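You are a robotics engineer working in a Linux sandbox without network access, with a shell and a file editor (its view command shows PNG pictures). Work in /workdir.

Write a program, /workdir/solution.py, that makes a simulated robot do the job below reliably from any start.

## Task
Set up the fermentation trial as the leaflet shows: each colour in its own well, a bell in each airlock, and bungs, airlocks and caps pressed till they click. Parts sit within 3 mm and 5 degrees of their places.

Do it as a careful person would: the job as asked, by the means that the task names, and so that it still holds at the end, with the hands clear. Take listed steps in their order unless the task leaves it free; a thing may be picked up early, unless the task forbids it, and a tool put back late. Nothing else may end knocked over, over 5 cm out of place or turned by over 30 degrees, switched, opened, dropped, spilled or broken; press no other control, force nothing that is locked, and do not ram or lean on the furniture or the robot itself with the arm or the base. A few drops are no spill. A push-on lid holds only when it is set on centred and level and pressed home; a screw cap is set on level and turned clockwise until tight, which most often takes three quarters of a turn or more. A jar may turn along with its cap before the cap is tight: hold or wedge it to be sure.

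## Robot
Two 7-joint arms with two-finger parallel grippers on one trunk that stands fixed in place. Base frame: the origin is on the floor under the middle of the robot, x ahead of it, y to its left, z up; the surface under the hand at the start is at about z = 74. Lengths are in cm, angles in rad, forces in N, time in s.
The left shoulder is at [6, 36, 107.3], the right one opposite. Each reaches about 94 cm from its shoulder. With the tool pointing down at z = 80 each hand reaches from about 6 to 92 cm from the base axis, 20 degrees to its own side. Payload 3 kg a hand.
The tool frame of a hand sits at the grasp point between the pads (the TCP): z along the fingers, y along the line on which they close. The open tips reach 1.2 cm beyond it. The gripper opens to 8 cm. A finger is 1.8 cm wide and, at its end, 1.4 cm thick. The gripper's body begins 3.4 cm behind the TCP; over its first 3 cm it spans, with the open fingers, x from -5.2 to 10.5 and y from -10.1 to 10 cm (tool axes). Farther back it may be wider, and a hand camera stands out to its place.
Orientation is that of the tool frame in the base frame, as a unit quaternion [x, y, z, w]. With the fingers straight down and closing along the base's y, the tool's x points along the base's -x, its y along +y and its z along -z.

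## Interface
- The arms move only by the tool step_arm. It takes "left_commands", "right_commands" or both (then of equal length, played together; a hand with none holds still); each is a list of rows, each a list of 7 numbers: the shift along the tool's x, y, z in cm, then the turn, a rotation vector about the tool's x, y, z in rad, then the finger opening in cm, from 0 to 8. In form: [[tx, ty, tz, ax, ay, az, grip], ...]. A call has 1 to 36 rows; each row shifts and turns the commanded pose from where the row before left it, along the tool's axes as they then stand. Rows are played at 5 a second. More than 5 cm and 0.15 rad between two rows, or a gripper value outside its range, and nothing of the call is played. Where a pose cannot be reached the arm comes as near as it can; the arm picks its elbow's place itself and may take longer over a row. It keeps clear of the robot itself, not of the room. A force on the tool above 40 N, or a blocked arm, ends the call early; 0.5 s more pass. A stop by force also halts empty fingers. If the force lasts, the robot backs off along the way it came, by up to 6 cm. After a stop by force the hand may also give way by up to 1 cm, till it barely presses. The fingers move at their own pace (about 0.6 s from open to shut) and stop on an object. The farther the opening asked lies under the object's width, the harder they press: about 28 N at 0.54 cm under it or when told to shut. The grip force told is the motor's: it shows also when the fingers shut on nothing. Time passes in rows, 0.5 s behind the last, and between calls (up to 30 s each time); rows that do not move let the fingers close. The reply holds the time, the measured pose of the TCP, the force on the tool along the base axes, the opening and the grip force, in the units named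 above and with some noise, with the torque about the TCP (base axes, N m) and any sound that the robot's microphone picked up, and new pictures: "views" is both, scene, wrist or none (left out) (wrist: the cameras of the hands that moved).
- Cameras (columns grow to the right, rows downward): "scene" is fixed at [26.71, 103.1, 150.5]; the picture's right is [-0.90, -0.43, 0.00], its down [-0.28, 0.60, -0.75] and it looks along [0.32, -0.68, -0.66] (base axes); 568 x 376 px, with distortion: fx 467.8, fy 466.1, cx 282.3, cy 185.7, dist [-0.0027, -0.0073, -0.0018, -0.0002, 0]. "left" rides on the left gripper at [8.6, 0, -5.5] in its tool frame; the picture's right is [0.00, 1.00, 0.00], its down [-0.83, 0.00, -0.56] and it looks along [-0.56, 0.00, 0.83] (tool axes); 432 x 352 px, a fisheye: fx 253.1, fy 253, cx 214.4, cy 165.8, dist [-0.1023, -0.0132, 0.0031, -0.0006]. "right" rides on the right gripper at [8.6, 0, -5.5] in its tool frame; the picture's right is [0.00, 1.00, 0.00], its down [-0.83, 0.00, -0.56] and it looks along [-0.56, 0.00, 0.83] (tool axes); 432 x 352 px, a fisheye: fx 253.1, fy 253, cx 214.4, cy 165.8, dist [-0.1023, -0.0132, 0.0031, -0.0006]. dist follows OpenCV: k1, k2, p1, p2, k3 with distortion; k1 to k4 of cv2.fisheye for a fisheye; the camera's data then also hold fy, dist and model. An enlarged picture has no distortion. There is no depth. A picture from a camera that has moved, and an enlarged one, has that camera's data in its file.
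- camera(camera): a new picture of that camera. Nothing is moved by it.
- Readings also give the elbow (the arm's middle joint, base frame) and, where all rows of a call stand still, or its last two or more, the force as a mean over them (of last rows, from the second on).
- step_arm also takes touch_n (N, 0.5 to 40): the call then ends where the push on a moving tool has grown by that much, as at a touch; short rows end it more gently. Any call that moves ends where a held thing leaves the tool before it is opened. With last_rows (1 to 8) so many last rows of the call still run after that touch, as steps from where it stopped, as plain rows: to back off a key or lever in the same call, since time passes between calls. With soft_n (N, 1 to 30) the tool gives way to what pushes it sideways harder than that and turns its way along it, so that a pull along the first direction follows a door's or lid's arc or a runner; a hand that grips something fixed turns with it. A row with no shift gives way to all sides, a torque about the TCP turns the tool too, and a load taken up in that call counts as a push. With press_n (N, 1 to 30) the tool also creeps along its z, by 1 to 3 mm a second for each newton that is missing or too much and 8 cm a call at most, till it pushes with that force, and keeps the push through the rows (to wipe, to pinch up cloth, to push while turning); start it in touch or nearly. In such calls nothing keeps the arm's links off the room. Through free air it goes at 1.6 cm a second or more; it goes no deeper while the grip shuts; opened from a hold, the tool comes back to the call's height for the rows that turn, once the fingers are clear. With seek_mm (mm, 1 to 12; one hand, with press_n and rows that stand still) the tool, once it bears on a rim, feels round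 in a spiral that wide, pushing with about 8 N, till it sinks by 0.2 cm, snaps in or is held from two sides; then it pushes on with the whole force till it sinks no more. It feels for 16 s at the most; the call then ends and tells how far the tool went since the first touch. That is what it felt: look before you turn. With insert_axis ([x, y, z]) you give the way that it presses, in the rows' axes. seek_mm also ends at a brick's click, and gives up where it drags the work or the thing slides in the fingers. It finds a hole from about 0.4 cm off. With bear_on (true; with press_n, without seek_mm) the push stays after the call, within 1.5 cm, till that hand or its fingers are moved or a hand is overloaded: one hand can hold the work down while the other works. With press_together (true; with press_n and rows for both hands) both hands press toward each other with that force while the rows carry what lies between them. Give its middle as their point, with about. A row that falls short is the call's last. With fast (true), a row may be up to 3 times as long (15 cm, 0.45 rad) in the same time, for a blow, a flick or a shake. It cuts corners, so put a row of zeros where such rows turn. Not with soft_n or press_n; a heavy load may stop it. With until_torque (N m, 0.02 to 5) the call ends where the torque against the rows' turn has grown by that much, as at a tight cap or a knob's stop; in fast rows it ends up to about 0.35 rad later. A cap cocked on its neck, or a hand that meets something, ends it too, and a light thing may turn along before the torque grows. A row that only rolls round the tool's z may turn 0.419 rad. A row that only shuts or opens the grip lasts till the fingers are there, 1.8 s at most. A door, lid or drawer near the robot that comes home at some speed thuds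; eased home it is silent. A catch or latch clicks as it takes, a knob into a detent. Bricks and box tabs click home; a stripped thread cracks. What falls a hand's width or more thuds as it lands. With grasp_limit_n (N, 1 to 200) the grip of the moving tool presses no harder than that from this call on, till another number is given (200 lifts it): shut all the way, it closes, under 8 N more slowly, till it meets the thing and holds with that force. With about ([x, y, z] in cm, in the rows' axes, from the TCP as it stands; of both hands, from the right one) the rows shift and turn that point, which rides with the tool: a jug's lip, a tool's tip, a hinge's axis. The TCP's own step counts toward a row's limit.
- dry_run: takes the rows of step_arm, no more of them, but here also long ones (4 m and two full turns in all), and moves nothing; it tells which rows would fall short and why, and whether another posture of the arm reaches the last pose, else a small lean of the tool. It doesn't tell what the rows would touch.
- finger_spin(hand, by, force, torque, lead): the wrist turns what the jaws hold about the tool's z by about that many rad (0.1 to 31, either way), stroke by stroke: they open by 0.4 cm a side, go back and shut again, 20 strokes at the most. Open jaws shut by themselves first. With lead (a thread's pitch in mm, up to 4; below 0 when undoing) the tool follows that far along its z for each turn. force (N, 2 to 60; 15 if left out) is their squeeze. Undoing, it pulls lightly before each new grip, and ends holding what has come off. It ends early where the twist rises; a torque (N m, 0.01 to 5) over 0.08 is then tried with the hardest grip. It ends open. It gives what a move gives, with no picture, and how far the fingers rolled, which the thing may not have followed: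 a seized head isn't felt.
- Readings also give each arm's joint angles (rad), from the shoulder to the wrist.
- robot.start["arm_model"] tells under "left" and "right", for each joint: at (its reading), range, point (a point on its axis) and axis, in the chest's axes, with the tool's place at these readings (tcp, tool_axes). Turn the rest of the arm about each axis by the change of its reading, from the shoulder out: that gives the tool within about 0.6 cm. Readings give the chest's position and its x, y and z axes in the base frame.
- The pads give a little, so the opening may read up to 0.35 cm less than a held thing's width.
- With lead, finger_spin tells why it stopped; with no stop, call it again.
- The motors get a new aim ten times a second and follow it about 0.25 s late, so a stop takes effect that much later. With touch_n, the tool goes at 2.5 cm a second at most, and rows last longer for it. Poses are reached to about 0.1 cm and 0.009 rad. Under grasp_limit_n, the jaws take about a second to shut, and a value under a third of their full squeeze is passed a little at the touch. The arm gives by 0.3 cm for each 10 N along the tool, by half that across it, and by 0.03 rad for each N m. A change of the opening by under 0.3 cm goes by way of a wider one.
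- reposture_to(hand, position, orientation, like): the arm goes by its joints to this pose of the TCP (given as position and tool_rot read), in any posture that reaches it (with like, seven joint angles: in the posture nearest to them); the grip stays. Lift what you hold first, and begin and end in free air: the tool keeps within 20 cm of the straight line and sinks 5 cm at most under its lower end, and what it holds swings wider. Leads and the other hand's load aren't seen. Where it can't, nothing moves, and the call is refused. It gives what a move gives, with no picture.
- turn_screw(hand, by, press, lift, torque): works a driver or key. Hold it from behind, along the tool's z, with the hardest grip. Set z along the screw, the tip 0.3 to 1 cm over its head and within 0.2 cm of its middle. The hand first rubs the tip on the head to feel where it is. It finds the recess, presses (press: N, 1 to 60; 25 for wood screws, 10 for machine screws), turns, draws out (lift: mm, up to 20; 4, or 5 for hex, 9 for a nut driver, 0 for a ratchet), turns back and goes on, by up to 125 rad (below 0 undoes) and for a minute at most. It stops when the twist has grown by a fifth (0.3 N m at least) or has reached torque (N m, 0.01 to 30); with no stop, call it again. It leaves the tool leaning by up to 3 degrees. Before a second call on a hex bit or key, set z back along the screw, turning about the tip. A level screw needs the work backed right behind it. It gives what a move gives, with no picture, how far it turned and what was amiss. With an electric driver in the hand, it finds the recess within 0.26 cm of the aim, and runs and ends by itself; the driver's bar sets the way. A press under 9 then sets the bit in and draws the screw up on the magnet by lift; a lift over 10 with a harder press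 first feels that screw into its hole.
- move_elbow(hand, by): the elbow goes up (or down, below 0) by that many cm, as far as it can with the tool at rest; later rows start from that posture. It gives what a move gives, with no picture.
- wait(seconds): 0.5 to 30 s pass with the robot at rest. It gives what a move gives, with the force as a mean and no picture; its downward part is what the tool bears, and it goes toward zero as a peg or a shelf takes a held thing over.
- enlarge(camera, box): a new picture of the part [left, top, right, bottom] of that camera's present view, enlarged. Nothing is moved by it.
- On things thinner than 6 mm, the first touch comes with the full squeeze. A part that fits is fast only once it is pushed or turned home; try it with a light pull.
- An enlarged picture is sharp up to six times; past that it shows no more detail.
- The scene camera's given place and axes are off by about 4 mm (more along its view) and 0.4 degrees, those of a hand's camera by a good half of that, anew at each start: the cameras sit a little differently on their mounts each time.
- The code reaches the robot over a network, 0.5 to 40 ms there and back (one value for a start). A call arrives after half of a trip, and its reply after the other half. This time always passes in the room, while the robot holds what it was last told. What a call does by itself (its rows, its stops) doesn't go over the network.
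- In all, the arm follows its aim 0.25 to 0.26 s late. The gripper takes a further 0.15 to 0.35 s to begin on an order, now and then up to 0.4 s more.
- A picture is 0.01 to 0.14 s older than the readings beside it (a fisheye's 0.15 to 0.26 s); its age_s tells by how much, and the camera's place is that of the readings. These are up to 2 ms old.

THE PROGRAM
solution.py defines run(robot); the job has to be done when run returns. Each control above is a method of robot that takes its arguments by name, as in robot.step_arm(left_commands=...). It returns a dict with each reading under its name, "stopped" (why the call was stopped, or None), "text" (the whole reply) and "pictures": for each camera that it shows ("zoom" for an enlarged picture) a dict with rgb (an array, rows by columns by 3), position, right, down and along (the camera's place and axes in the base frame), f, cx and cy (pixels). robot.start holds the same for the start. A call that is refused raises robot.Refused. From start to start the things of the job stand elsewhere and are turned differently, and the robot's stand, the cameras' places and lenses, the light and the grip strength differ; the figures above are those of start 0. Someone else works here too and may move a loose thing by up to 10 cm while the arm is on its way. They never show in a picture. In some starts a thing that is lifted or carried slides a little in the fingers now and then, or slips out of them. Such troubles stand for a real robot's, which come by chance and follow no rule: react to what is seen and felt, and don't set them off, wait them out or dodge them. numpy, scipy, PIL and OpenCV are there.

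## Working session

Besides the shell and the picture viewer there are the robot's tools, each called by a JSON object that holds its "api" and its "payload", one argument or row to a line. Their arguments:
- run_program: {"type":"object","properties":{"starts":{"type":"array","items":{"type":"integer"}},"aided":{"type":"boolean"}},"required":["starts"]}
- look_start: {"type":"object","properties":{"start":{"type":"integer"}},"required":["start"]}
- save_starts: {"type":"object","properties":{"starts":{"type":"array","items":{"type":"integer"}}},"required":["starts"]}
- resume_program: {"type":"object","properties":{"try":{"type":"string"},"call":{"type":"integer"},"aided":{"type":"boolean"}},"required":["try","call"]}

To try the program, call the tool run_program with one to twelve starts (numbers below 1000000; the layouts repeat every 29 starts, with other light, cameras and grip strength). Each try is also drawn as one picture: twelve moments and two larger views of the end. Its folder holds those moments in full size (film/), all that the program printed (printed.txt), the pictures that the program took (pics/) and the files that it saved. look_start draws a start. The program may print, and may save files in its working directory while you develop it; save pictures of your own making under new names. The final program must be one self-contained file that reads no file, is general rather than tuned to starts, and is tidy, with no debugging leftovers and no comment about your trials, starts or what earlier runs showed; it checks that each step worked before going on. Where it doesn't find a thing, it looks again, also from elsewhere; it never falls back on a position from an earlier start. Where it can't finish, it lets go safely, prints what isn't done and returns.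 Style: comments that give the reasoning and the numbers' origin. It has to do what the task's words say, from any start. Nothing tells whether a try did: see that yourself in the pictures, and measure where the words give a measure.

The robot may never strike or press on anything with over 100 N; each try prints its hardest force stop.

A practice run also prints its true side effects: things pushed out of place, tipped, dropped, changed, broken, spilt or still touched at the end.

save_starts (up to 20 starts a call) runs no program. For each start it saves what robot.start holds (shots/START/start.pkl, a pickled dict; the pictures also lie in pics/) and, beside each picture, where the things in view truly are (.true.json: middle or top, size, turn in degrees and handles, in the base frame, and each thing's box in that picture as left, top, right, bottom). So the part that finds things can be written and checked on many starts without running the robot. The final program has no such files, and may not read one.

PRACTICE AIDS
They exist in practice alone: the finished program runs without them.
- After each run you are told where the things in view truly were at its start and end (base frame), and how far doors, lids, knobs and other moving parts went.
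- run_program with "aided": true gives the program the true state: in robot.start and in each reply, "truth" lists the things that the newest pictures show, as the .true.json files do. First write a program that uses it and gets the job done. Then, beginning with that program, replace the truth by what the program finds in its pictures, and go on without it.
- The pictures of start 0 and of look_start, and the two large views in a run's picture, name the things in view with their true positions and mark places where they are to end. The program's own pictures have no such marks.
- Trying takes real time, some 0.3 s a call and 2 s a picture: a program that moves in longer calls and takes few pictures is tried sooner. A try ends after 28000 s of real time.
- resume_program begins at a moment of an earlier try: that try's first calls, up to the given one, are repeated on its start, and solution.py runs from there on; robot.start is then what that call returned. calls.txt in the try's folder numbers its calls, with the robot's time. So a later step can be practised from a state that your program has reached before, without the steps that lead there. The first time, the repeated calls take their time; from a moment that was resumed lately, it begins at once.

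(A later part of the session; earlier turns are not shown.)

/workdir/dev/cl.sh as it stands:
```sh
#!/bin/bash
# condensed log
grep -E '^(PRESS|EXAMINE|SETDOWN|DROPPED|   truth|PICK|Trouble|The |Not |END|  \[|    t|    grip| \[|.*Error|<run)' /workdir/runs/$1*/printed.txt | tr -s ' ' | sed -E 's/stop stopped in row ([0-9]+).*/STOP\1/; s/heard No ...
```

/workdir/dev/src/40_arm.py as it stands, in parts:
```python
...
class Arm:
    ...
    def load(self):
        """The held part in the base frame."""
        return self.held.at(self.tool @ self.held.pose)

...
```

View /workdir/runs/048_start204/film.png

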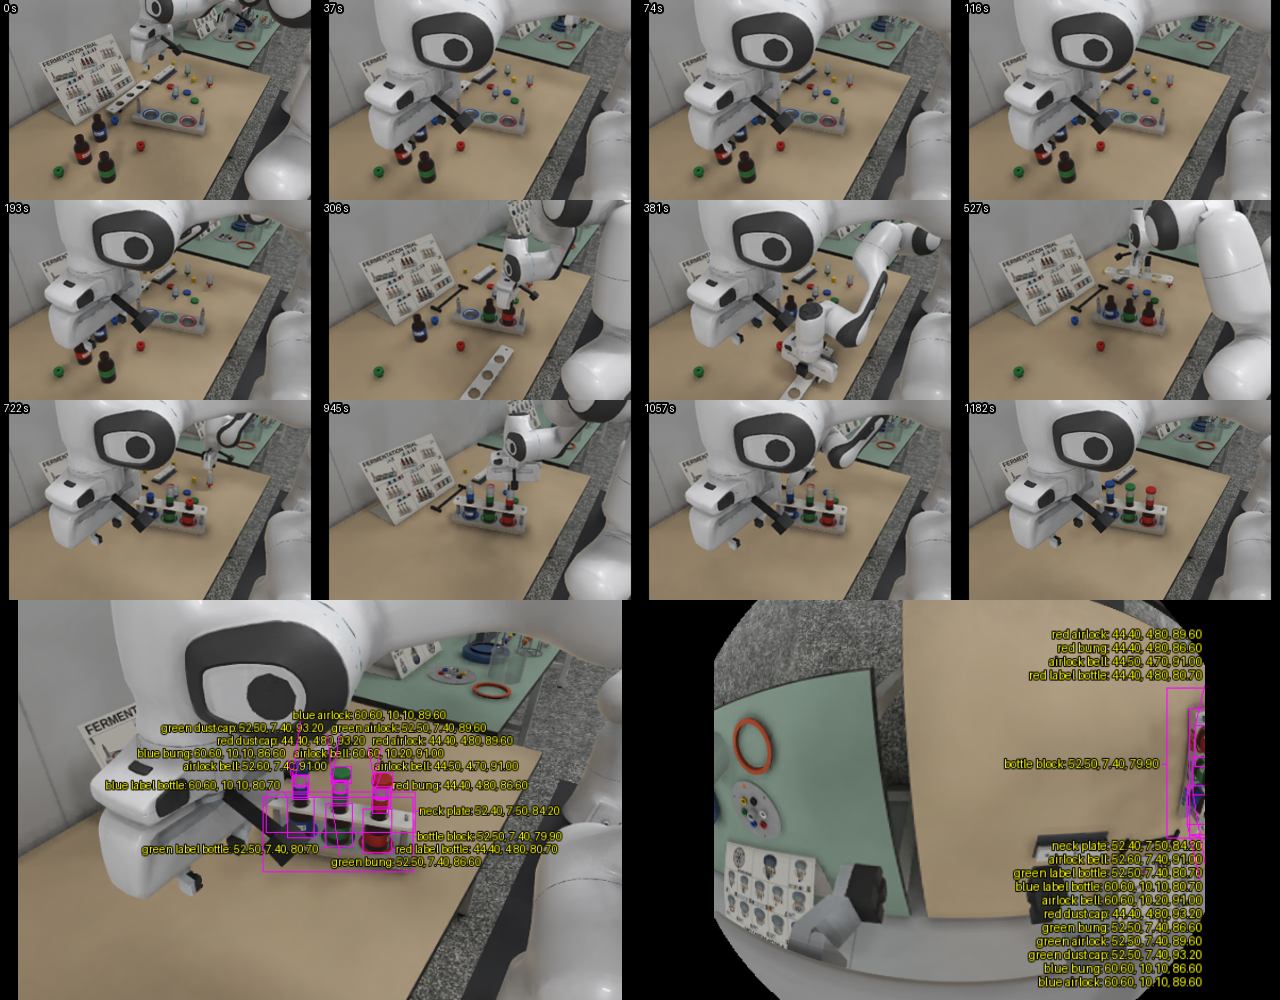

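{"api": "run_program", "payload": {
  "starts": [20,21,22,23,24,25,26,27,28,219],
  "aided": false
}}

```text
start 20: the program ran to its end; ended at 1129 s after 602 calls; force stops 0; side effects: none; picture: runs/049_start20/film.png
truly, at the start (base frame, cm): bottle block middle [67.8, 13.0, 79.9], turned -92.0 degrees; neck plate middle [78.5, 10.0, 76.0], turned -90.0 degrees; red label bottle middle [56.5, 34.9, 79.9], turned -72.0 degrees; airlock bell middle [44.3, -24.9, 75.4], turned 122.0 degrees; green label bottle middle [69.0, 51.4, 79.9], turned -75.0 degrees; airlock bell middle [63.5, -37.6, 75.4], turned 143.0 degrees; blue label bottle middle [66.3, 40.2, 79.9], turned 142.0 degrees; airlock bell middle [58.8, -27.2, 75.4], turned -47.0 degrees; red bung middle [56.2, 26.1, 75.5], turned -175.0 degrees; red airlock middle [50.0, -1.1, 77.7], turned -100.0 degrees; red dust cap middle [54.7, -7.1, 74.7], turned -92.0 degrees; green bung middle [55.9, 20.1, 75.5], turned 52.0 degrees; green airlock middle [86.9, -26.1, 77.7], turned 154.0 degrees; green dust cap middle [54.5, 9.1, 74.7], turned -123.0 degrees; blue bung middle [76.1, 34.8, 75.5], turned -113.0 degrees; blue airlock middle [68.0, -11.1, 77.7], turned 145.0 degrees
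truly, at the end (base frame, cm): bottle block middle [67.8, 13.0, 79.9], turned -92.0 degrees; neck plate middle [67.8, 13.0, 84.2], turned 88.0 degrees; red label bottle middle [68.1, 21.5, 80.7], turned -98.0 degrees; airlock bell middle [67.8, 12.8, 91.0], turned 167.0 degrees; green label bottle middle [67.8, 12.9, 80.7], turned -114.0 degrees; airlock bell middle [67.4, 4.7, 91.0], turned -177.0 degrees; blue label bottle middle [67.4, 4.5, 80.7], turned 56.0 degrees; airlock bell middle [67.9, 21.6, 91.0], turned -14.0 degrees; red bung middle [68.1, 21.5, 86.6], turned 178.0 degrees; red airlock middle [68.1, 21.5, 89.6], turned -90.0 degrees; red dust cap middle [68.1, 21.5, 93.2], turned -64.0 degrees; green bung middle [67.8, 12.9, 86.6], turned 44.0 degrees; green airlock middle [67.8, 12.9, 89.6], turned -172.0 degrees; green dust cap middle [67.8, 12.9, 93.2], turned -161.0 degrees; blue bung middle [67.4, 4.5, 86.6], turned -163.0 degrees; blue airlock middle [67.4, 4.5, 89.6], turned 155.0 degrees
Trying again: the plate did not come up with the hand.
The plate has slipped out of the fingers.
Trying again: the left arm stopped short.
The plate has slipped out of the fingers.
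The trial is set up.

start 21: the program ran to its end; ended at 991 s after 518 calls; force stops 0; side effects: none; picture: runs/049_start21/film.png
truly, at the start (base frame, cm): bottle block middle [44.4, 0.4, 79.9], turned 107.0 degrees; neck plate middle [76.9, 5.7, 76.0], turned -80.0 degrees; red label bottle middle [55.1, 33.7, 79.9], turned -43.0 degrees; airlock bell middle [67.4, -43.2, 75.4], turned -74.0 degrees; green label bottle middle [69.1, 39.0, 79.9], turned 4.0 degrees; airlock bell middle [65.8, -7.3, 75.4], turned -173.0 degrees; blue label bottle middle [57.4, 48.3, 79.9], turned -33.0 degrees; airlock bell middle [72.5, -49.8, 75.4], turned -149.0 degrees; red bung middle [67.8, 25.2, 75.5], turned -175.0 degrees; red airlock middle [92.0, -39.5, 77.7], turned 95.0 degrees; red dust cap middle [58.5, -12.1, 74.7], turned -168.0 degrees; green bung middle [57.8, 25.5, 75.5], turned 0.0 degrees; green airlock middle [71.6, -18.1, 77.7], turned -165.0 degrees; green dust cap middle [56.7, -25.7, 74.7], turned 46.0 degrees; blue bung middle [70.5, 32.0, 75.5], turned -37.0 degrees; blue airlock middle [95.1, -24.0, 77.7], turned -38.0 degrees
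truly, at the end (base frame, cm): bottle block middle [44.4, 0.4, 79.9], turned 107.0 degrees; neck plate middle [44.4, 0.3, 84.2], turned -73.0 degrees; red label bottle middle [46.9, -7.8, 80.7], turned -175.0 degrees; airlock bell middle [47.0, -7.8, 91.0], turned -15.0 degrees; green label bottle middle [44.4, 0.4, 80.7], turned -51.0 degrees; airlock bell middle [44.2, 0.4, 91.0], turned -159.0 degrees; blue label bottle middle [41.9, 8.6, 80.7], turned -93.0 degrees; airlock bell middle [41.9, 8.6, 91.0], turned -84.0 degrees; red bung middle [46.9, -7.8, 86.6], turned 147.0 degrees; red airlock middle [46.9, -7.8, 89.6], turned 85.0 degrees; red dust cap middle [46.9, -7.8, 93.2], turned 143.0 degrees; green bung middle [44.4, 0.4, 86.6], turned -31.0 degrees; green airlock middle [44.4, 0.4, 89.6], turned 154.0 degrees; green dust cap middle [44.4, 0.4, 93.2], turned 66.0 degrees; blue bung middle [41.9, 8.6, 86.6], turned -67.0 degrees; blue airlock middle [41.9, 8.6, 89.6], turned 76.0 degrees
Trying again: the right arm stopped short.
The green airlock has slipped out of the fingers.
The trial is set up.

start 22: the program ran to its end; ended at 900 s after 478 calls; force stops 0; side effects: none; picture: runs/049_start22/film.png
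truly, at the start (base frame, cm): bottle block middle [54.4, 11.7, 79.9], turned 175.0 degrees; neck plate middle [84.5, 1.6, 76.0], turned -97.0 degrees; red label bottle middle [84.7, 29.2, 79.9], turned 135.0 degrees; airlock bell middle [68.9, -15.1, 75.4], turned -11.0 degrees; green label bottle middle [69.6, 24.6, 79.9], turned -67.0 degrees; airlock bell middle [57.3, -11.0, 75.4], turned -94.0 degrees; blue label bottle middle [44.5, 23.2, 79.9], turned -125.0 degrees; airlock bell middle [82.9, -42.0, 75.4], turned 136.0 degrees; red bung middle [83.6, 37.4, 75.5], turned -68.0 degrees; red airlock middle [75.0, 2.1, 77.7], turned 68.0 degrees; red dust cap middle [67.5, -22.5, 74.7], turned 172.0 degrees; green bung middle [65.8, -0.5, 75.5], turned 134.0 degrees; green airlock middle [76.0, -44.3, 77.7], turned 86.0 degrees; green dust cap middle [56.6, -18.6, 74.7], turned 109.0 degrees; blue bung middle [52.0, 42.0, 75.5], turned -4.0 degrees; blue airlock middle [68.9, -47.1, 77.7], turned 138.0 degrees
truly, at the end (base frame, cm): bottle block middle [54.4, 11.7, 79.9], turned 175.0 degrees; neck plate middle [54.4, 11.6, 84.2], turned -5.0 degrees; red label bottle middle [62.8, 10.9, 80.7], turned 119.0 degrees; airlock bell middle [62.9, 10.8, 91.0], turned 1.0 degrees; green label bottle middle [54.4, 11.7, 80.7], turned -90.0 degrees; airlock bell middle [54.4, 11.6, 91.0], turned -67.0 degrees; blue label bottle middle [45.9, 12.4, 80.7], turned 171.0 degrees; airlock bell middle [45.9, 12.4, 91.0], turned -172.0 degrees; red bung middle [62.8, 10.9, 86.6], turned -97.0 degrees; red airlock middle [62.8, 10.9, 89.6], turned 76.0 degrees; red dust cap middle [62.8, 10.9, 93.2], turned 173.0 degrees; green bung middle [54.4, 11.7, 86.6], turned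 142.0 degrees; green airlock middle [54.4, 11.7, 89.6], turned 141.0 degrees; green dust cap middle [54.4, 11.7, 93.2], turned 134.0 degrees; blue bung middle [45.9, 12.4, 86.6], turned -38.0 degrees; blue airlock middle [45.9, 12.4, 89.6], turned 163.0 degrees
The trial is set up.

start 23: the program ran to its end; ended at 1522 s after 780 calls; force stops 0; side effects: none; picture: runs/049_start23/film.png
truly, at the start (base frame, cm): bottle block middle [65.5, 0.0, 79.9], turned -90.0 degrees; neck plate middle [74.7, 0.9, 76.0], turned -89.0 degrees; red label bottle middle [67.2, 29.3, 79.9], turned -80.0 degrees; airlock bell middle [72.6, -19.5, 75.4], turned 138.0 degrees; green label bottle middle [77.6, 42.8, 79.9], turned -48.0 degrees; airlock bell middle [49.2, -1.5, 75.4], turned 170.0 degrees; blue label bottle middle [84.7, 32.9, 79.9], turned 59.0 degrees; airlock bell middle [64.7, -23.3, 75.4], turned -111.0 degrees; red bung middle [55.7, 21.4, 75.5], turned -167.0 degrees; red airlock middle [94.9, -34.6, 77.7], turned -139.0 degrees; red dust cap middle [54.4, -12.0, 74.7], turned 178.0 degrees; green bung middle [42.5, 39.9, 75.5], turned -46.0 degrees; green airlock middle [65.7, -30.9, 77.7], turned 145.0 degrees; green dust cap middle [51.1, 8.1, 74.7], turned -52.0 degrees; blue bung middle [40.6, 16.4, 75.5], turned -146.0 degrees; blue airlock middle [85.6, -29.2, 77.7], turned 7.0 degrees
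truly, at the end (base frame, cm): bottle block middle [65.5, 0.0, 79.9], turned -90.0 degrees; neck plate middle [65.5, 0.0, 84.2], turned 90.0 degrees; red label bottle middle [65.5, 8.5, 80.7], turned -97.0 degrees; airlock bell middle [72.6, -19.5, 75.4], turned 138.0 degrees; green label bottle middle [65.5, -0.1, 80.7], turned -89.0 degrees; airlock bell middle [49.2, -1.5, 75.4], turned 170.0 degrees; blue label bottle middle [65.4, -8.5, 80.7], turned 107.0 degrees; airlock bell middle [64.7, -23.3, 75.4], turned -111.0 degrees; red bung middle [65.5, 8.5, 86.6], turned -178.0 degrees; red airlock middle [101.6, -28.6, 75.7], turned -46.0 degrees; red dust cap middle [54.4, -12.0, 74.7], turned 178.0 degrees; green bung middle [65.5, -0.1, 86.6], turned -88.0 degrees; green airlock middle [65.5, -0.1, 89.6], turned 170.0 degrees; green dust cap middle [51.1, 8.1, 74.7], turned -52.0 degrees; blue bung middle [65.4, -8.5, 86.6], turned 173.0 degrees; blue airlock middle [65.4, -8.5, 89.6], turned 34.0 degrees
Trying again: the plate did not come up with the hand.
The plate has slipped out of the fingers.
Trying again: the right arm stopped short.
The red airlock has slipped out of the fingers.
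Trying again: the airlock of the red well is not seen in its seat.
Trying again: the airlock of the red well is not seen in its seat.
Trying again: the airlock of the red well is not seen in its seat.
Trying again: the airlock of the red well is not seen in its seat.
Trying again: the airlock of the red well is not seen in its seat.
Trying again: the airlock of the red well is not seen in its seat.
Trying again: the airlock of the red well is not seen in its seat.
Trying again: the airlock of the red well is not seen in its seat.
Trying again: the airlock of the red well is not seen in its seat.
Not in place: the airlock of the red well, the bell of the green well, the bell of the blue well, the bell of the red well, the cap of the green well, the cap of the blue well, the cap of the red well.

start 24: the program ran to its end; ended at 888 s after 470 calls; force stops 0; side effects: none; picture: runs/049_start24/film.png
truly, at the start (base frame, cm): bottle block middle [71.8, 10.1, 79.9], turned -94.0 degrees; neck plate middle [83.5, 10.0, 76.0], turned -90.0 degrees; red label bottle middle [85.3, 51.3, 79.9], turned -70.0 degrees; airlock bell middle [53.5, -6.0, 75.4], turned -49.0 degrees; green label bottle middle [45.9, 38.6, 79.9], turned -35.0 degrees; airlock bell middle [54.2, 5.8, 75.4], turned 51.0 degrees; blue label bottle middle [60.6, 32.5, 79.9], turned -13.0 degrees; airlock bell middle [63.7, -15.2, 75.4], turned -11.0 degrees; red bung middle [71.1, 38.8, 75.5], turned 78.0 degrees; red airlock middle [92.5, -24.1, 77.7], turned 49.0 degrees; red dust cap middle [45.9, -19.9, 74.7], turned 70.0 degrees; green bung middle [76.4, 45.8, 75.5], turned -127.0 degrees; green airlock middle [72.2, -11.2, 77.7], turned 79.0 degrees; green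 dust cap middle [69.2, -24.0, 74.7], turned -57.0 degrees; blue bung middle [61.9, 16.0, 75.5], turned -16.0 degrees; blue airlock middle [72.0, -41.5, 77.7], turned -138.0 degrees
truly, at the end (base frame, cm): bottle block middle [71.8, 10.1, 79.9], turned -94.0 degrees; neck plate middle [71.8, 10.1, 84.2], turned 86.0 degrees; red label bottle middle [72.5, 18.6, 80.7], turned -28.0 degrees; airlock bell middle [71.8, 10.1, 91.0], turned -35.0 degrees; green label bottle middle [71.8, 10.1, 80.7], turned -58.0 degrees; airlock bell middle [71.4, 1.6, 91.0], turned 58.0 degrees; blue label bottle middle [71.3, 1.6, 80.7], turned 36.0 degrees; airlock bell middle [72.7, 18.6, 91.0], turned 23.0 degrees; red bung middle [72.5, 18.6, 86.6], turned 55.0 degrees; red airlock middle [72.5, 18.6, 89.6], turned 45.0 degrees; red dust cap middle [72.5, 18.6, 93.2], turned 89.0 degrees; green bung middle [71.8, 10.1, 86.6], turned -160.0 degrees; green airlock middle [71.8, 10.1, 89.6], turned 56.0 degrees; green dust cap middle [71.8, 10.1, 93.2], turned 143.0 degrees; blue bung middle [71.3, 1.6, 86.6], turned -56.0 degrees; blue airlock middle [71.3, 1.6, 89.6], turned -94.0 degrees
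The trial is set up.

start 25: the program ran to its end; ended at 922 s after 505 calls; force stops 0; side effects: none; picture: runs/049_start25/film.png
truly, at the start (base frame, cm): bottle block middle [54.3, 16.7, 79.9], turned 54.0 degrees; neck plate middle [75.0, 14.7, 76.0], turned -101.0 degrees; red label bottle middle [59.1, 43.0, 79.9], turned 161.0 degrees; airlock bell middle [56.7, -11.4, 75.4], turned 16.0 degrees; green label bottle middle [64.8, 55.3, 79.9], turned 173.0 degrees; airlock bell middle [72.5, -36.5, 75.4], turned -73.0 degrees; blue label bottle middle [85.1, 37.4, 79.9], turned 4.0 degrees; airlock bell middle [63.5, -21.7, 75.4], turned 111.0 degrees; red bung middle [70.1, 42.2, 75.5], turned 113.0 degrees; red airlock middle [88.0, -22.9, 77.7], turned 131.0 degrees; red dust cap middle [76.2, -6.4, 74.7], turned -77.0 degrees; green bung middle [48.9, 52.5, 75.5], turned 8.0 degrees; green airlock middle [86.1, -31.8, 77.7], turned -159.0 degrees; green dust cap middle [60.1, -27.8, 74.7], turned 47.0 degrees; blue bung middle [79.6, 53.4, 75.5], turned 97.0 degrees; blue airlock middle [42.2, -21.1, 77.7], turned -36.0 degrees
truly, at the end (base frame, cm): bottle block middle [54.3, 16.7, 79.9], turned 54.0 degrees; neck plate middle [54.2, 16.7, 84.2], turned -126.0 degrees; red label bottle middle [49.3, 9.8, 80.7], turned 125.0 degrees; airlock bell middle [54.5, 16.7, 91.0], turned 40.0 degrees; green label bottle middle [54.4, 16.7, 80.7], turned 130.0 degrees; airlock bell middle [59.4, 23.4, 91.0], turned 94.0 degrees; blue label bottle middle [59.4, 23.4, 80.7], turned 16.0 degrees; airlock bell middle [49.2, 9.8, 91.0], turned 147.0 degrees; red bung middle [49.3, 9.8, 86.6], turned 76.0 degrees; red airlock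 middle [49.3, 9.8, 89.6], turned 167.0 degrees; red dust cap middle [49.3, 9.8, 93.2], turned -6.0 degrees; green bung middle [54.4, 16.7, 86.6], turned -40.0 degrees; green airlock middle [54.4, 16.7, 89.6], turned -112.0 degrees; green dust cap middle [54.4, 16.7, 93.2], turned 89.0 degrees; blue bung middle [59.4, 23.4, 86.6], turned 72.0 degrees; blue airlock middle [59.4, 23.4, 89.6], turned 56.0 degrees
Trying again: the blue airlock did not come up with the hand.
The blue airlock has slipped out of the fingers.
The trial is set up.

start 26: the program ran to its end; ended at 876 s after 491 calls; force stops 0; side effects: none; picture: runs/049_start26/film.png
truly, at the start (base frame, cm): bottle block middle [57.6, 13.1, 79.9], turned -151.0 degrees; neck plate middle [79.9, 9.4, 76.0], turned -86.0 degrees; red label bottle middle [77.3, 33.0, 79.9], turned -143.0 degrees; airlock bell middle [88.5, -19.1, 75.4], turned 48.0 degrees; green label bottle middle [45.6, 48.8, 79.9], turned 114.0 degrees; airlock bell middle [58.4, -24.6, 75.4], turned -61.0 degrees; blue label bottle middle [65.4, 43.6, 79.9], turned -19.0 degrees; airlock bell middle [88.3, -34.3, 75.4], turned 2.0 degrees; red bung middle [76.6, 64.2, 75.5], turned 28.0 degrees; red airlock middle [70.4, -3.5, 77.7], turned -94.0 degrees; red dust cap middle [49.9, -14.2, 74.7], turned 68.0 degrees; green bung middle [66.6, 35.3, 75.5], turned 155.0 degrees; green airlock middle [72.4, -36.5, 77.7], turned -32.0 degrees; green dust cap middle [40.5, -20.9, 74.7], turned -67.0 degrees; blue bung middle [46.8, 30.1, 75.5], turned 150.0 degrees; blue airlock middle [60.1, -4.3, 77.7], turned -143.0 degrees
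truly, at the end (base frame, cm): bottle block middle [57.6, 13.1, 79.9], turned -151.0 degrees; neck plate middle [57.5, 13.1, 84.2], turned -151.0 degrees; red label bottle middle [65.1, 17.1, 80.7], turned -162.0 degrees; airlock bell middle [64.9, 17.1, 91.0], turned 78.0 degrees; green label bottle middle [57.6, 13.0, 80.7], turned 76.0 degrees; airlock bell middle [57.7, 12.9, 91.0], turned -25.0 degrees; blue label bottle middle [50.1, 9.0, 80.7], turned -63.0 degrees; airlock bell middle [50.3, 9.0, 91.0], turned 43.0 degrees; red bung middle [65.1, 17.1, 86.6], turned -20.0 degrees; red airlock middle [65.1, 17.1, 89.6], turned -52.0 degrees; red dust cap middle [65.1, 17.1, 93.2], turned 127.0 degrees; green bung middle [57.6, 13.0, 86.6], turned 124.0 degrees; green airlock middle [57.6, 13.0, 89.6], turned 14.0 degrees; green dust cap middle [57.6, 13.0, 93.2], turned -2.0 degrees; blue bung middle [50.1, 9.0, 86.6], turned 117.0 degrees; blue airlock middle [50.1, 9.0, 89.6], turned -144.0 degrees
Trying again: something unknown lies near [ 67. -19.].
The trial is set up.

start 27: the program ran to its end; ended at 1825 s after 787 calls; force stops 0; side effects: ft red lock on the floor; picture: runs/049_start27/film.png
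truly, at the start (base frame, cm): bottle block middle [68.0, 3.9, 79.9], turned -96.0 degrees; neck plate middle [79.5, 1.0, 76.0], turned -90.0 degrees; red label bottle middle [74.0, 37.2, 79.9], turned 140.0 degrees; airlock bell middle [52.4, -30.2, 75.4], turned 64.0 degrees; green label bottle middle [75.2, 49.1, 79.9], turned 57.0 degrees; airlock bell middle [87.9, -23.7, 75.4], turned -37.0 degrees; blue label bottle middle [52.2, 24.6, 79.9], turned -159.0 degrees; airlock bell middle [67.7, -33.6, 75.4], turned 26.0 degrees; red bung middle [48.2, 7.4, 75.5], turned 166.0 degrees; red airlock middle [51.8, 0.8, 77.7], turned -18.0 degrees; red dust cap middle [87.5, -35.1, 74.7], turned -124.0 degrees; green bung middle [56.8, 10.9, 75.5], turned 57.0 degrees; green airlock middle [56.9, -36.6, 77.7], turned 68.0 degrees; green dust cap middle [50.3, -13.2, 74.7], turned 38.0 degrees; blue bung middle [63.6, 31.3, 75.5], turned -107.0 degrees; blue airlock middle [40.1, -30.3, 77.7], turned -149.0 degrees
truly, at the end (base frame, cm): bottle block middle [68.0, 3.9, 79.9], turned -96.0 degrees; neck plate middle [68.0, 3.8, 84.2], turned 84.0 degrees; red label bottle middle [68.7, 12.3, 80.7], turned 98.0 degrees; airlock bell middle [52.4, -30.2, 75.4], turned 64.0 degrees; green label bottle middle [68.0, 3.9, 80.7], turned 9.0 degrees; airlock bell middle [87.9, -23.7, 75.4], turned -37.0 degrees; blue label bottle middle [67.1, -4.5, 80.7], turned 166.0 degrees; airlock bell middle [67.7, -33.6, 75.4], turned 26.0 degrees; red bung middle [68.7, 12.3, 86.6], turned 166.0 degrees; red dust cap middle [87.5, -35.1, 74.7], turned -124.0 degrees; green bung middle [60.4, 12.9, 75.5], turned 140.0 degrees; green airlock middle [56.9, -36.6, 77.7], turned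 68.0 degrees; green dust cap middle [50.3, -13.2, 74.7], turned 38.0 degrees; blue bung middle [67.1, -4.5, 86.6], turned -136.0 degrees; blue airlock middle [40.1, -30.3, 77.7], turned -149.0 degrees; blue dust cap middle [42.0, -14.9, 74.7], turned -75.0 degrees
Trying again: the plate cannot be made out in the fingers.
The plate has slipped out of the fingers.
Trying again: no grasp was found for the green bung.
Trying again: no grasp was found for the green bung.
Trying again: no grasp was found for the green bung.
Trying again: no grasp was found for the green bung.
Trying again: no grasp was found for the green bung.
Trying again: no grasp was found for the green bung.
Trying again: no grasp was found for the green bung.
Trying again: no grasp was found for the green bung.
Trying again: no grasp was found for the green bung.
Trying again: no grasp was found for the green bung.
Not in place: the bung of the green well, the airlock of the green well, the airlock of the blue well, the airlock of the red well, the bell of the green well, the bell of the blue well, the bell of the red well, the cap of the green well, the cap of the blue well, the cap of the red well.

start 28: the program ran to its end; ended at 1011 s after 533 calls; force stops 0; side effects: none; picture: runs/049_start28/film.png
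truly, at the start (base frame, cm): bottle block middle [65.8, 5.6, 79.9], turned -90.0 degrees; neck plate middle [77.2, 11.6, 76.0], turned -96.0 degrees; red label bottle middle [63.2, 27.4, 79.9], turned -143.0 degrees; airlock bell middle [55.1, -26.6, 75.4], turned -58.0 degrees; green label bottle middle [51.1, 32.9, 79.9], turned -78.0 degrees; airlock bell middle [48.8, -8.5, 75.4], turned 141.0 degrees; blue label bottle middle [68.1, 38.4, 79.9], turned -145.0 degrees; airlock bell middle [61.6, -35.8, 75.4], turned -82.0 degrees; red bung middle [54.4, 57.8, 75.5], turned -107.0 degrees; red airlock middle [68.8, -23.1, 77.7], turned 177.0 degrees; red dust cap middle [49.3, -15.7, 74.7], turned 38.0 degrees; green bung middle [51.1, 51.6, 75.5], turned 13.0 degrees; green airlock middle [92.9, -25.4, 77.7], turned 174.0 degrees; green dust cap middle [86.2, -24.3, 74.7], turned 151.0 degrees; blue bung middle [74.0, 51.4, 75.5], turned 165.0 degrees; blue airlock middle [64.7, -16.1, 77.7], turned -157.0 degrees
truly, at the end (base frame, cm): bottle block middle [64.3, 2.9, 79.9], turned -90.0 degrees; neck plate middle [64.3, 2.9, 84.2], turned -90.0 degrees; red label bottle middle [64.3, 11.5, 80.7], turned -172.0 degrees; airlock bell middle [64.3, -5.5, 91.0], turned -34.0 degrees; green label bottle middle [64.3, 2.9, 80.7], turned -101.0 degrees; airlock bell middle [64.5, 11.6, 91.0], turned 177.0 degrees; blue label bottle middle [64.3, -5.5, 80.7], turned 115.0 degrees; airlock bell middle [64.3, 2.9, 91.0], turned -57.0 degrees; red bung middle [64.3, 11.5, 86.6], turned 174.0 degrees; red airlock middle [64.3, 11.5, 89.6], turned -160.0 degrees; red dust cap middle [64.3, 11.5, 93.2], turned 79.0 degrees; green bung middle [64.3, 2.9, 86.6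], turned -41.0 degrees; green airlock middle [64.3, 2.9, 89.6], turned 150.0 degrees; green dust cap middle [64.3, 2.9, 93.2], turned 176.0 degrees; blue bung middle [64.3, -5.5, 86.6], turned 100.0 degrees; blue airlock middle [64.3, -5.5, 89.6], turned -145.0 degrees
Trying again: the right camera could not be calibrated on the block.
The trial is set up.

start 219: the program ran to its end; ended at 966 s after 531 calls; force stops 0; side effects: none; picture: runs/049_start219/film.png
truly, at the start (base frame, cm): bottle block middle [71.2, 10.8, 79.9], turned -94.0 degrees; neck plate middle [82.4, 5.8, 76.0], turned -87.0 degrees; red label bottle middle [69.8, 46.9, 79.9], turned 77.0 degrees; airlock bell middle [74.3, -37.0, 75.4], turned -168.0 degrees; green label bottle middle [67.0, 36.5, 79.9], turned 151.0 degrees; airlock bell middle [49.3, 2.7, 75.4], turned -130.0 degrees; blue label bottle middle [56.5, 13.6, 79.9], turned -93.0 degrees; airlock bell middle [54.6, -17.9, 75.4], turned -23.0 degrees; red bung middle [71.1, 60.6, 75.5], turned -79.0 degrees; red airlock middle [57.4, -7.4, 77.7], turned -173.0 degrees; red dust cap middle [65.3, -39.8, 74.7], turned 6.0 degrees; green bung middle [76.1, 34.1, 75.5], turned -82.0 degrees; green airlock middle [66.6, -26.9, 77.7], turned 61.0 degrees; green dust cap middle [67.4, -18.7, 74.7], turned -18.0 degrees; blue bung middle [84.8, 37.8, 75.5], turned 172.0 degrees; blue airlock middle [61.5, 2.4, 77.7], turned 101.0 degrees
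truly, at the end (base frame, cm): bottle block middle [71.2, 10.8, 79.9], turned -94.0 degrees; neck plate middle [71.3, 10.7, 84.2], turned -94.0 degrees; red label bottle middle [71.8, 19.2, 80.7], turned 54.0 degrees; airlock bell middle [71.9, 19.1, 91.0], turned 130.0 degrees; green label bottle middle [71.3, 10.7, 80.7], turned 129.0 degrees; airlock bell middle [70.7, 2.2, 91.0], turned -134.0 degrees; blue label bottle middle [70.6, 2.3, 80.7], turned -92.0 degrees; airlock bell middle [71.3, 10.6, 91.0], turned 3.0 degrees; red bung middle [71.8, 19.2, 86.6], turned -112.0 degrees; red airlock middle [71.8, 19.2, 89.6], turned -141.0 degrees; red dust cap middle [71.8, 19.2, 93.2], turned -178.0 degrees; green bung middle [71.3, 10.7, 86.6], turned -97.0 degrees; green airlock middle [71.3, 10.7, 89.6], turned -147.0 degrees; green dust cap middle [71.3, 10.7, 93.2], turned 67.0 degrees; blue bung middle [70.6, 2.3, 86.6], turned -175.0 degrees; blue airlock middle [70.6, 2.3, 89.6], turned 157.0 degrees
Trying again: something unknown lies near [60. -1.].
The trial is set up.
```

```bash
cd /workdir/runs; ls 049_start27/pics | wc -l; ls 049_start27/film 049_start23/film; ls 049_start27/pics | tr '\n' ' ' | cut -c1-2500; sed -n 1,5p 049_start27/calls.txt
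```

```text
440
049_start23/film:
00_0s.png
01_39s.png
02_86s.png
03_131s.png
04_250s.png
05_355s.png
06_495s.png
07_683s.png
08_960s.png
09_1133s.png
10_1338s.png
11_1522s.png

049_start27/film:
00_0s.png
01_37s.png
02_103s.png
03_172s.png
04_266s.png
05_377s.png
06_602s.png
07_854s.png
08_1081s.png
09_1302s.png
10_1631s.png
11_1825s.png
000_left.json 000_left.png 000_right.json 000_right.png 000_scene.json 000_scene.png 005_left.json 005_left.png 009_left.json 009_left.png 012_left.json 012_left.png 016_left.json 016_left.png 020_left.json 020_left.png 023_left.json 023_left.png 030_right.json 030_right.png 033_right.json 033_right.png 037_right.json 037_right.png 041_right.json 041_right.png 044_right.json 044_right.png 048_right.json 048_right.png 052_zoom.json 052_zoom.png 056_zoom.json 056_zoom.png 059_zoom.json 059_zoom.png 063_zoom.json 063_zoom.png 067_zoom.json 067_zoom.png 071_zoom.json 071_zoom.png 078_zoom.json 078_zoom.png 082_zoom.json 082_zoom.png 087_zoom.json 087_zoom.png 090_zoom.json 090_zoom.png 094_zoom.json 094_zoom.png 097_zoom.json 097_zoom.png 106_right.json 106_right.png 107_zoom.json 107_zoom.png 117_right.json 117_right.png 118_zoom.json 118_zoom.png 130_left.json 130_left.png 131_zoom.json 131_zoom.png 141_zoom.json 141_zoom.png 142_zoom.json 142_zoom.png 149_zoom.json 149_zoom.png 154_left.json 154_left.png 155_zoom.json 155_zoom.png 165_zoom.json 165_zoom.png 166_zoom.json 166_zoom.png 172_zoom.json 172_zoom.png 177_left.json 177_left.png 178_zoom.json 178_zoom.png 188_zoom.json 188_zoom.png 189_zoom.json 189_zoom.png 195_zoom.json 195_zoom.png 202_right.json 202_right.png 203_zoom.json 203_zoom.png 211_zoom.json 211_zoom.png 212_right.json 212_right.png 213_zoom.json 213_zoom.png 220_left.json 220_left.png 223_left.json 223_left.png 226_left.json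 226_left.png 229_left.json 229_left.png 233_left.json 233_left.png 236_left.json 236_left.png 242_right.json 242_right.png 246_right.json 246_right.png 249_right.json 249_right.png 252_right.json 252_right.png 255_right.json 255_right.png 258_right.json 258_right.png 263_zoom.json 263_zoom.png 266_zoom.json 266_zoom.png 270_zoom.json 270_zoom.png 275_left.json 275_left.png 276_zoom.json 276_zoom.png 286_left.json 286_left.png 287_zoom.json 287_zoom.png 297_left.json 297_left.png 298_zoom.json 298_zoom.png 306_zoom.json 306_zoom.png 307_zoom.json 307_zoom.png 314_zoom.json 314_zoom.png 319_left.json 319_left.png 320_zoom.json 320_zoom.png 328_zoom.json 328_zoom.png 329_zoom.json 329_zoom.png 336_zoom.json 336_zoom.png 340_left.json 340_left.png 341_zoom.json 341_zoom.png 349_zoom.json 349_zoom.png 350_zoom.json 350_zoom.png 357_zoom.json 357_zoom.png 364_left.json 364_left.png 367_left.json 367_left.png 370_left.json 370_left.png 373_left.json 373_left.png 376_left.json 376_left.png 379_left.json 379_left.png 385_rig
1 3.2 s step_arm
2 7.1 s step_arm
3 8.6 s wait
4 8.6 s camera
5 10.9 s step_arm
```

View /workdir/runs/049_start27/film.png

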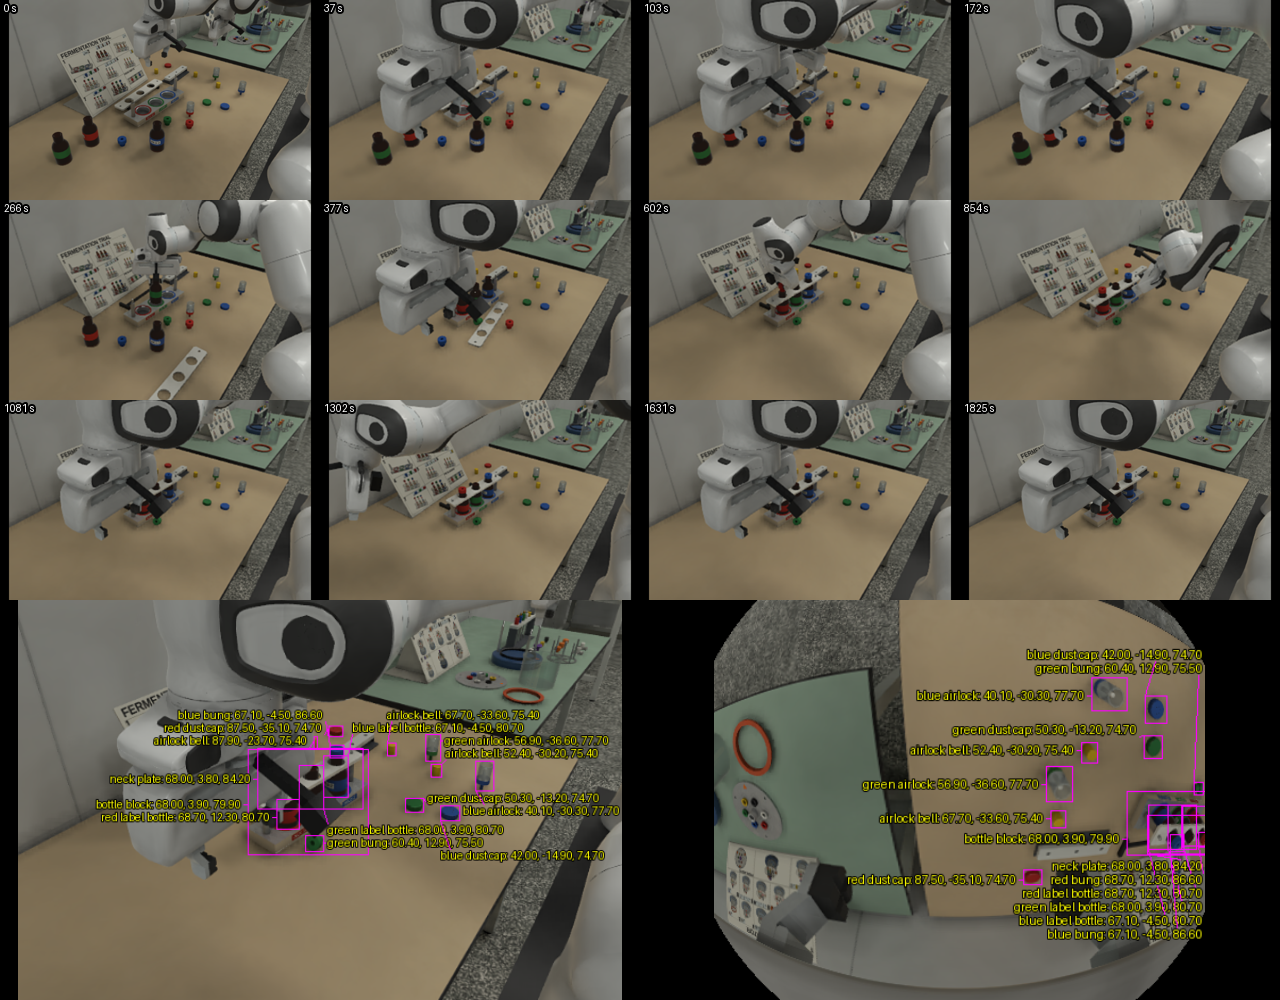

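View /workdir/runs/049_start23/film.png

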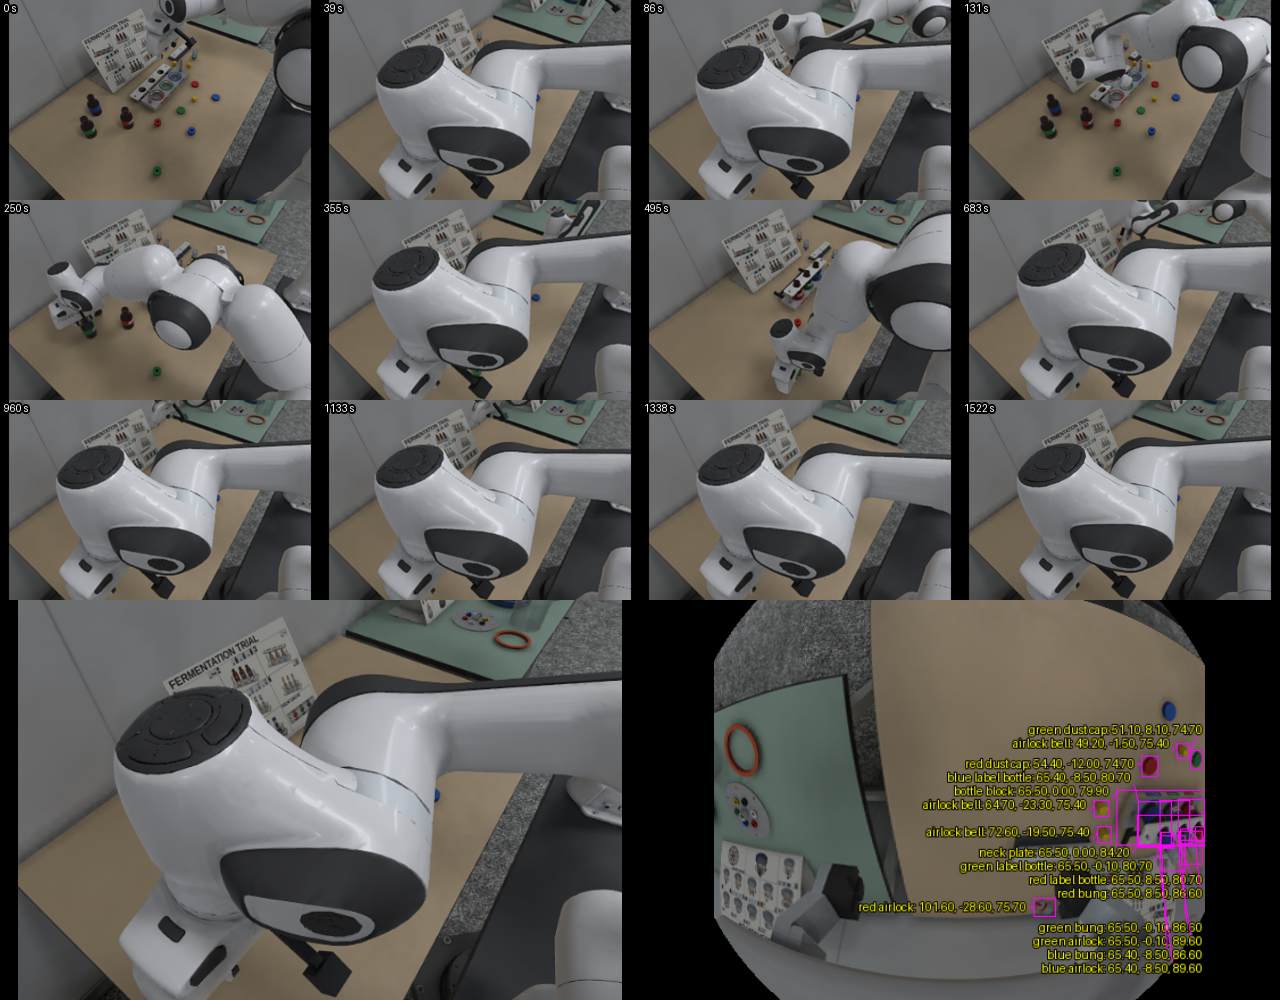

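```bash
cd /workdir/runs; sed -n '200,217p' 049_start27/calls.txt | tr '\n' ';'; echo; python - <<'EOF'
import cv2,json,numpy as np,glob
def sheet(run,names,out):
    ims=[]
    for n in names:
        f=glob.glob(f'/workdir/runs/{run}/pics/{n}_*.png')[0]; im=cv2.resize(cv2.imread(f),(400,400)); j=json.load(open(f[:-3]+'json'))
        cv2.putText(im,f"{n} {np.round(j['position'],0)}",(5,20),0,.55,(255,255,255),2); ims.append(im)
    while len(ims)%3: ims.append(0*ims[0])
    cv2.imwrite(out,np.vstack([np.hstack(ims[i:i+3]) for i in range(0,len(ims),3)]))
sheet('049_start27',[202,203,211,212,213,229],'/workdir/pics/s.png')
EOF
cd /workdir/dev; for d in ../runs/0[2-4]*_*; do b=$(basename $d); grep -q "slipped" $d/printed.txt && grep -q PICK $d/printed.txt && { echo "== $b"; ./cl.sh $b 120 | grep -B4 "has slipped" | grep -E "PICK|STOP|Trouble|slipped|SETDOWN" ; } ; done | head -120
```

```text
200 398.4 s camera;201 402.6 s step_arm;202 404.1 s wait;203 404.1 s camera;204 407.2 s step_arm;205 408.5 s reposture_to;206 411.2 s step_arm;207 413.5 s step_arm;208 415.0 s wait;209 415.0 s camera;210 419.2 s step_arm;211 420.7 s wait;212 420.7 s camera;213 422.4 s step_arm;214 423.9 s wait;215 424.0 s camera;216 427.1 s step_arm;217 428.6 s wait;
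== 026_start35
 t257 right {} left [-0.02 0. 0.13] F [-0.2, 0.4, -0.2] open 0.02  STOP5
Trouble t257 Changed the red airlock did not come up with the hand
The red airlock has slipped out of the fingers.
 t618 right {} left [-0.04 -0.1 0.09] F [0.6, 0.2, -0.1] open 0.01  STOP5
Trouble t618 Changed the green airlock did not come up with the hand
The green airlock has slipped out of the fingers.
== 026_start39
 t362 right {} left [-8.12 43.83 2.48] F [-0.4, 2.3, 0.7] open 0.0 heard thud STOP10
Trouble t362 Trouble the right arm stopped short
The plate has slipped out of the fingers.
== 027_start61
 t603 right {} left [-16.05 14.43 5.68] F [-0.8, 1.3, 0.3] open 0.0  STOP7
Trouble t603 Trouble the right arm stopped short
The blue airlock has slipped out of the fingers.
== 027_start73
 t498 left {} left [-1.15 -3.24 0.96] F [-0.1, -0.1, -0.3] open 0.0 heard thud STOP10
Trouble t498 Trouble the left arm stopped short
The blue bung has slipped out of the fingers.
== 027_start76
 t246 left {} left [-0.16 -0.11 0.04] F [-0.8, 0.2, 0.2] open 0.02  STOP5
Trouble t246 Changed the green bottle did not come up with the hand
The green bottle has slipped out of the fingers.
 t391 left {} left [-0.07 0.01 0.2 ] F [-0.7, 0.2, 0.5] open 0.03  STOP5
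Trouble t391 Changed the blue bottle did not come up with the hand
The blue bottle has slipped out of the fingers.
 t554 right {} left [7.54 4.79 3.53] F [0.5, 0.5, -0.9] open 0.01  STOP7
Trouble t554 Trouble the right arm stopped short
The plate has slipped out of the fingers.
 t655 left {} left [-0.18 -0.08 -0.23] F [1.4, 1.5, 8.6] open 5.43  STOP1
Trouble t656 Changed the plate did not come up with the hand
The plate has slipped out of the fingers.
== 030_start37
 t399 left {} left [-0.09 0.13 -0.04] F [-0.4, 0.2, -0.5] open 0.0  STOP5
Trouble t399 Changed the green bottle did not come up with the hand
The green bottle has slipped out of the fingers.
== 031_start44
 t660 left {} left [-0.15 -0.06 -0.09] F [-0.2, 0.0, 1.1] open 0.0 heard thud STOP21
Trouble t660 Trouble the left arm stopped short
The plate has slipped out of the fingers.
 t937 left {} left [-0.77 -6.83 4.19] F [0.2, -0.8, 0.4] open 0.0 heard thud STOP8
Trouble t937 Trouble the left arm stopped short
The red bung has slipped out of the fingers.
== 035_start122
Trouble t472 Changed the green bung did not come up with the hand
 t473 left {} left [0.02 0.01 4.77] F [-0.8, 0.0, 0.5] open 0.03  STOP2
The green bung has slipped out of the fingers.
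== 035_start132
 t500 right {} left [ 1.29 30. 6.71] F [-0.1, 0.4, 0.1] open 0.0  STOP8
Trouble t500 Trouble the right arm stopped short
The green airlock has slipped out of the fingers.
== 035_start145
 t312 left {} left [ 0.18 -0.13 -2.21] F [0.0, -0.8, -0.5] open 0.0 heard thud STOP1
Trouble t312 Trouble the left arm stopped short
The plate has slipped out of the fingers.
 t732 left {} left [ -1.03 -19.51 9.44] F [-1.0, -0.7, 1.3] open 0.0  STOP1
Trouble t732 Trouble the left arm stopped short
The green bung has slipped out of the fingers.
== 035_start158
 t509 left {} left [-10.11 -23.64 8.62] F [-0.5, -1.0, 1.0] open 0.0  STOP2
Trouble t509 Trouble the left arm stopped short
The red bung has slipped out of the fingers.
 t805 right {} left [ 2.79 25.01 10.54] F [-0.1, 1.5, 1.6] open 0.01  STOP9
Trouble t805 Trouble the right arm stopped short
The yellow bell has slipped out of the fingers.
== 039_start145
Trouble t334 Trouble the plate cannot be made out in the fingers
The plate has slipped out of the fingers.
== 040_start126
Trouble t366 Trouble the plate cannot be made out in the fingers
 t368 right {} left [ 0.05 -0. 5.14] F [0.7, 0.0, 0.0] open 0.0  STOP1
The plate has slipped out of the fingers.
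 t691 left {} left [-0.01 0.14 0.17] F [0.6, 0.2, -0.1] open 0.01  STOP5
Trouble t691 Changed the red airlock did not come up with the hand
The red airlock has slipped out of the fingers.
== 040_start150
 t246 left {} left [0.04 0.03 0.01] F [0.1, -1.5, 0.1] open 0.03  STOP5
Trouble t246 Changed the green bottle did not come up with the hand
 t247 left {} left [0.02 0. 5.01] F [0.3, -1.4, -0.8] open 0.03  STOP1
The green bottle has slipped out of the fingers.
== 042_start184
 t198 right {} left [ 0.1 -0.11 0.01] F [-0.3, 0.8, 0.2] open 0.0 heard thud STOP22
Trouble t198 Trouble the right arm stopped short
The plate has slipped out of the fingers.
== 042_start190
 t485 left {} left [ 0.36 -21.91 3.58] F [-0.5, -0.2, -0.5] open 0.0 heard thud STOP10
Trouble t485 Trouble the left arm stopped short
The red bung has slipped out of the fingers.
== 042_start191
 t583 right {} left [ 0.04 -0.09 -0.14] F [0.2, 0.0, -0.5] open 0.01  STOP5
Trouble t583 Changed the blue airlock did not come up with the hand
The blue airlock has slipped out of the fingers.
```

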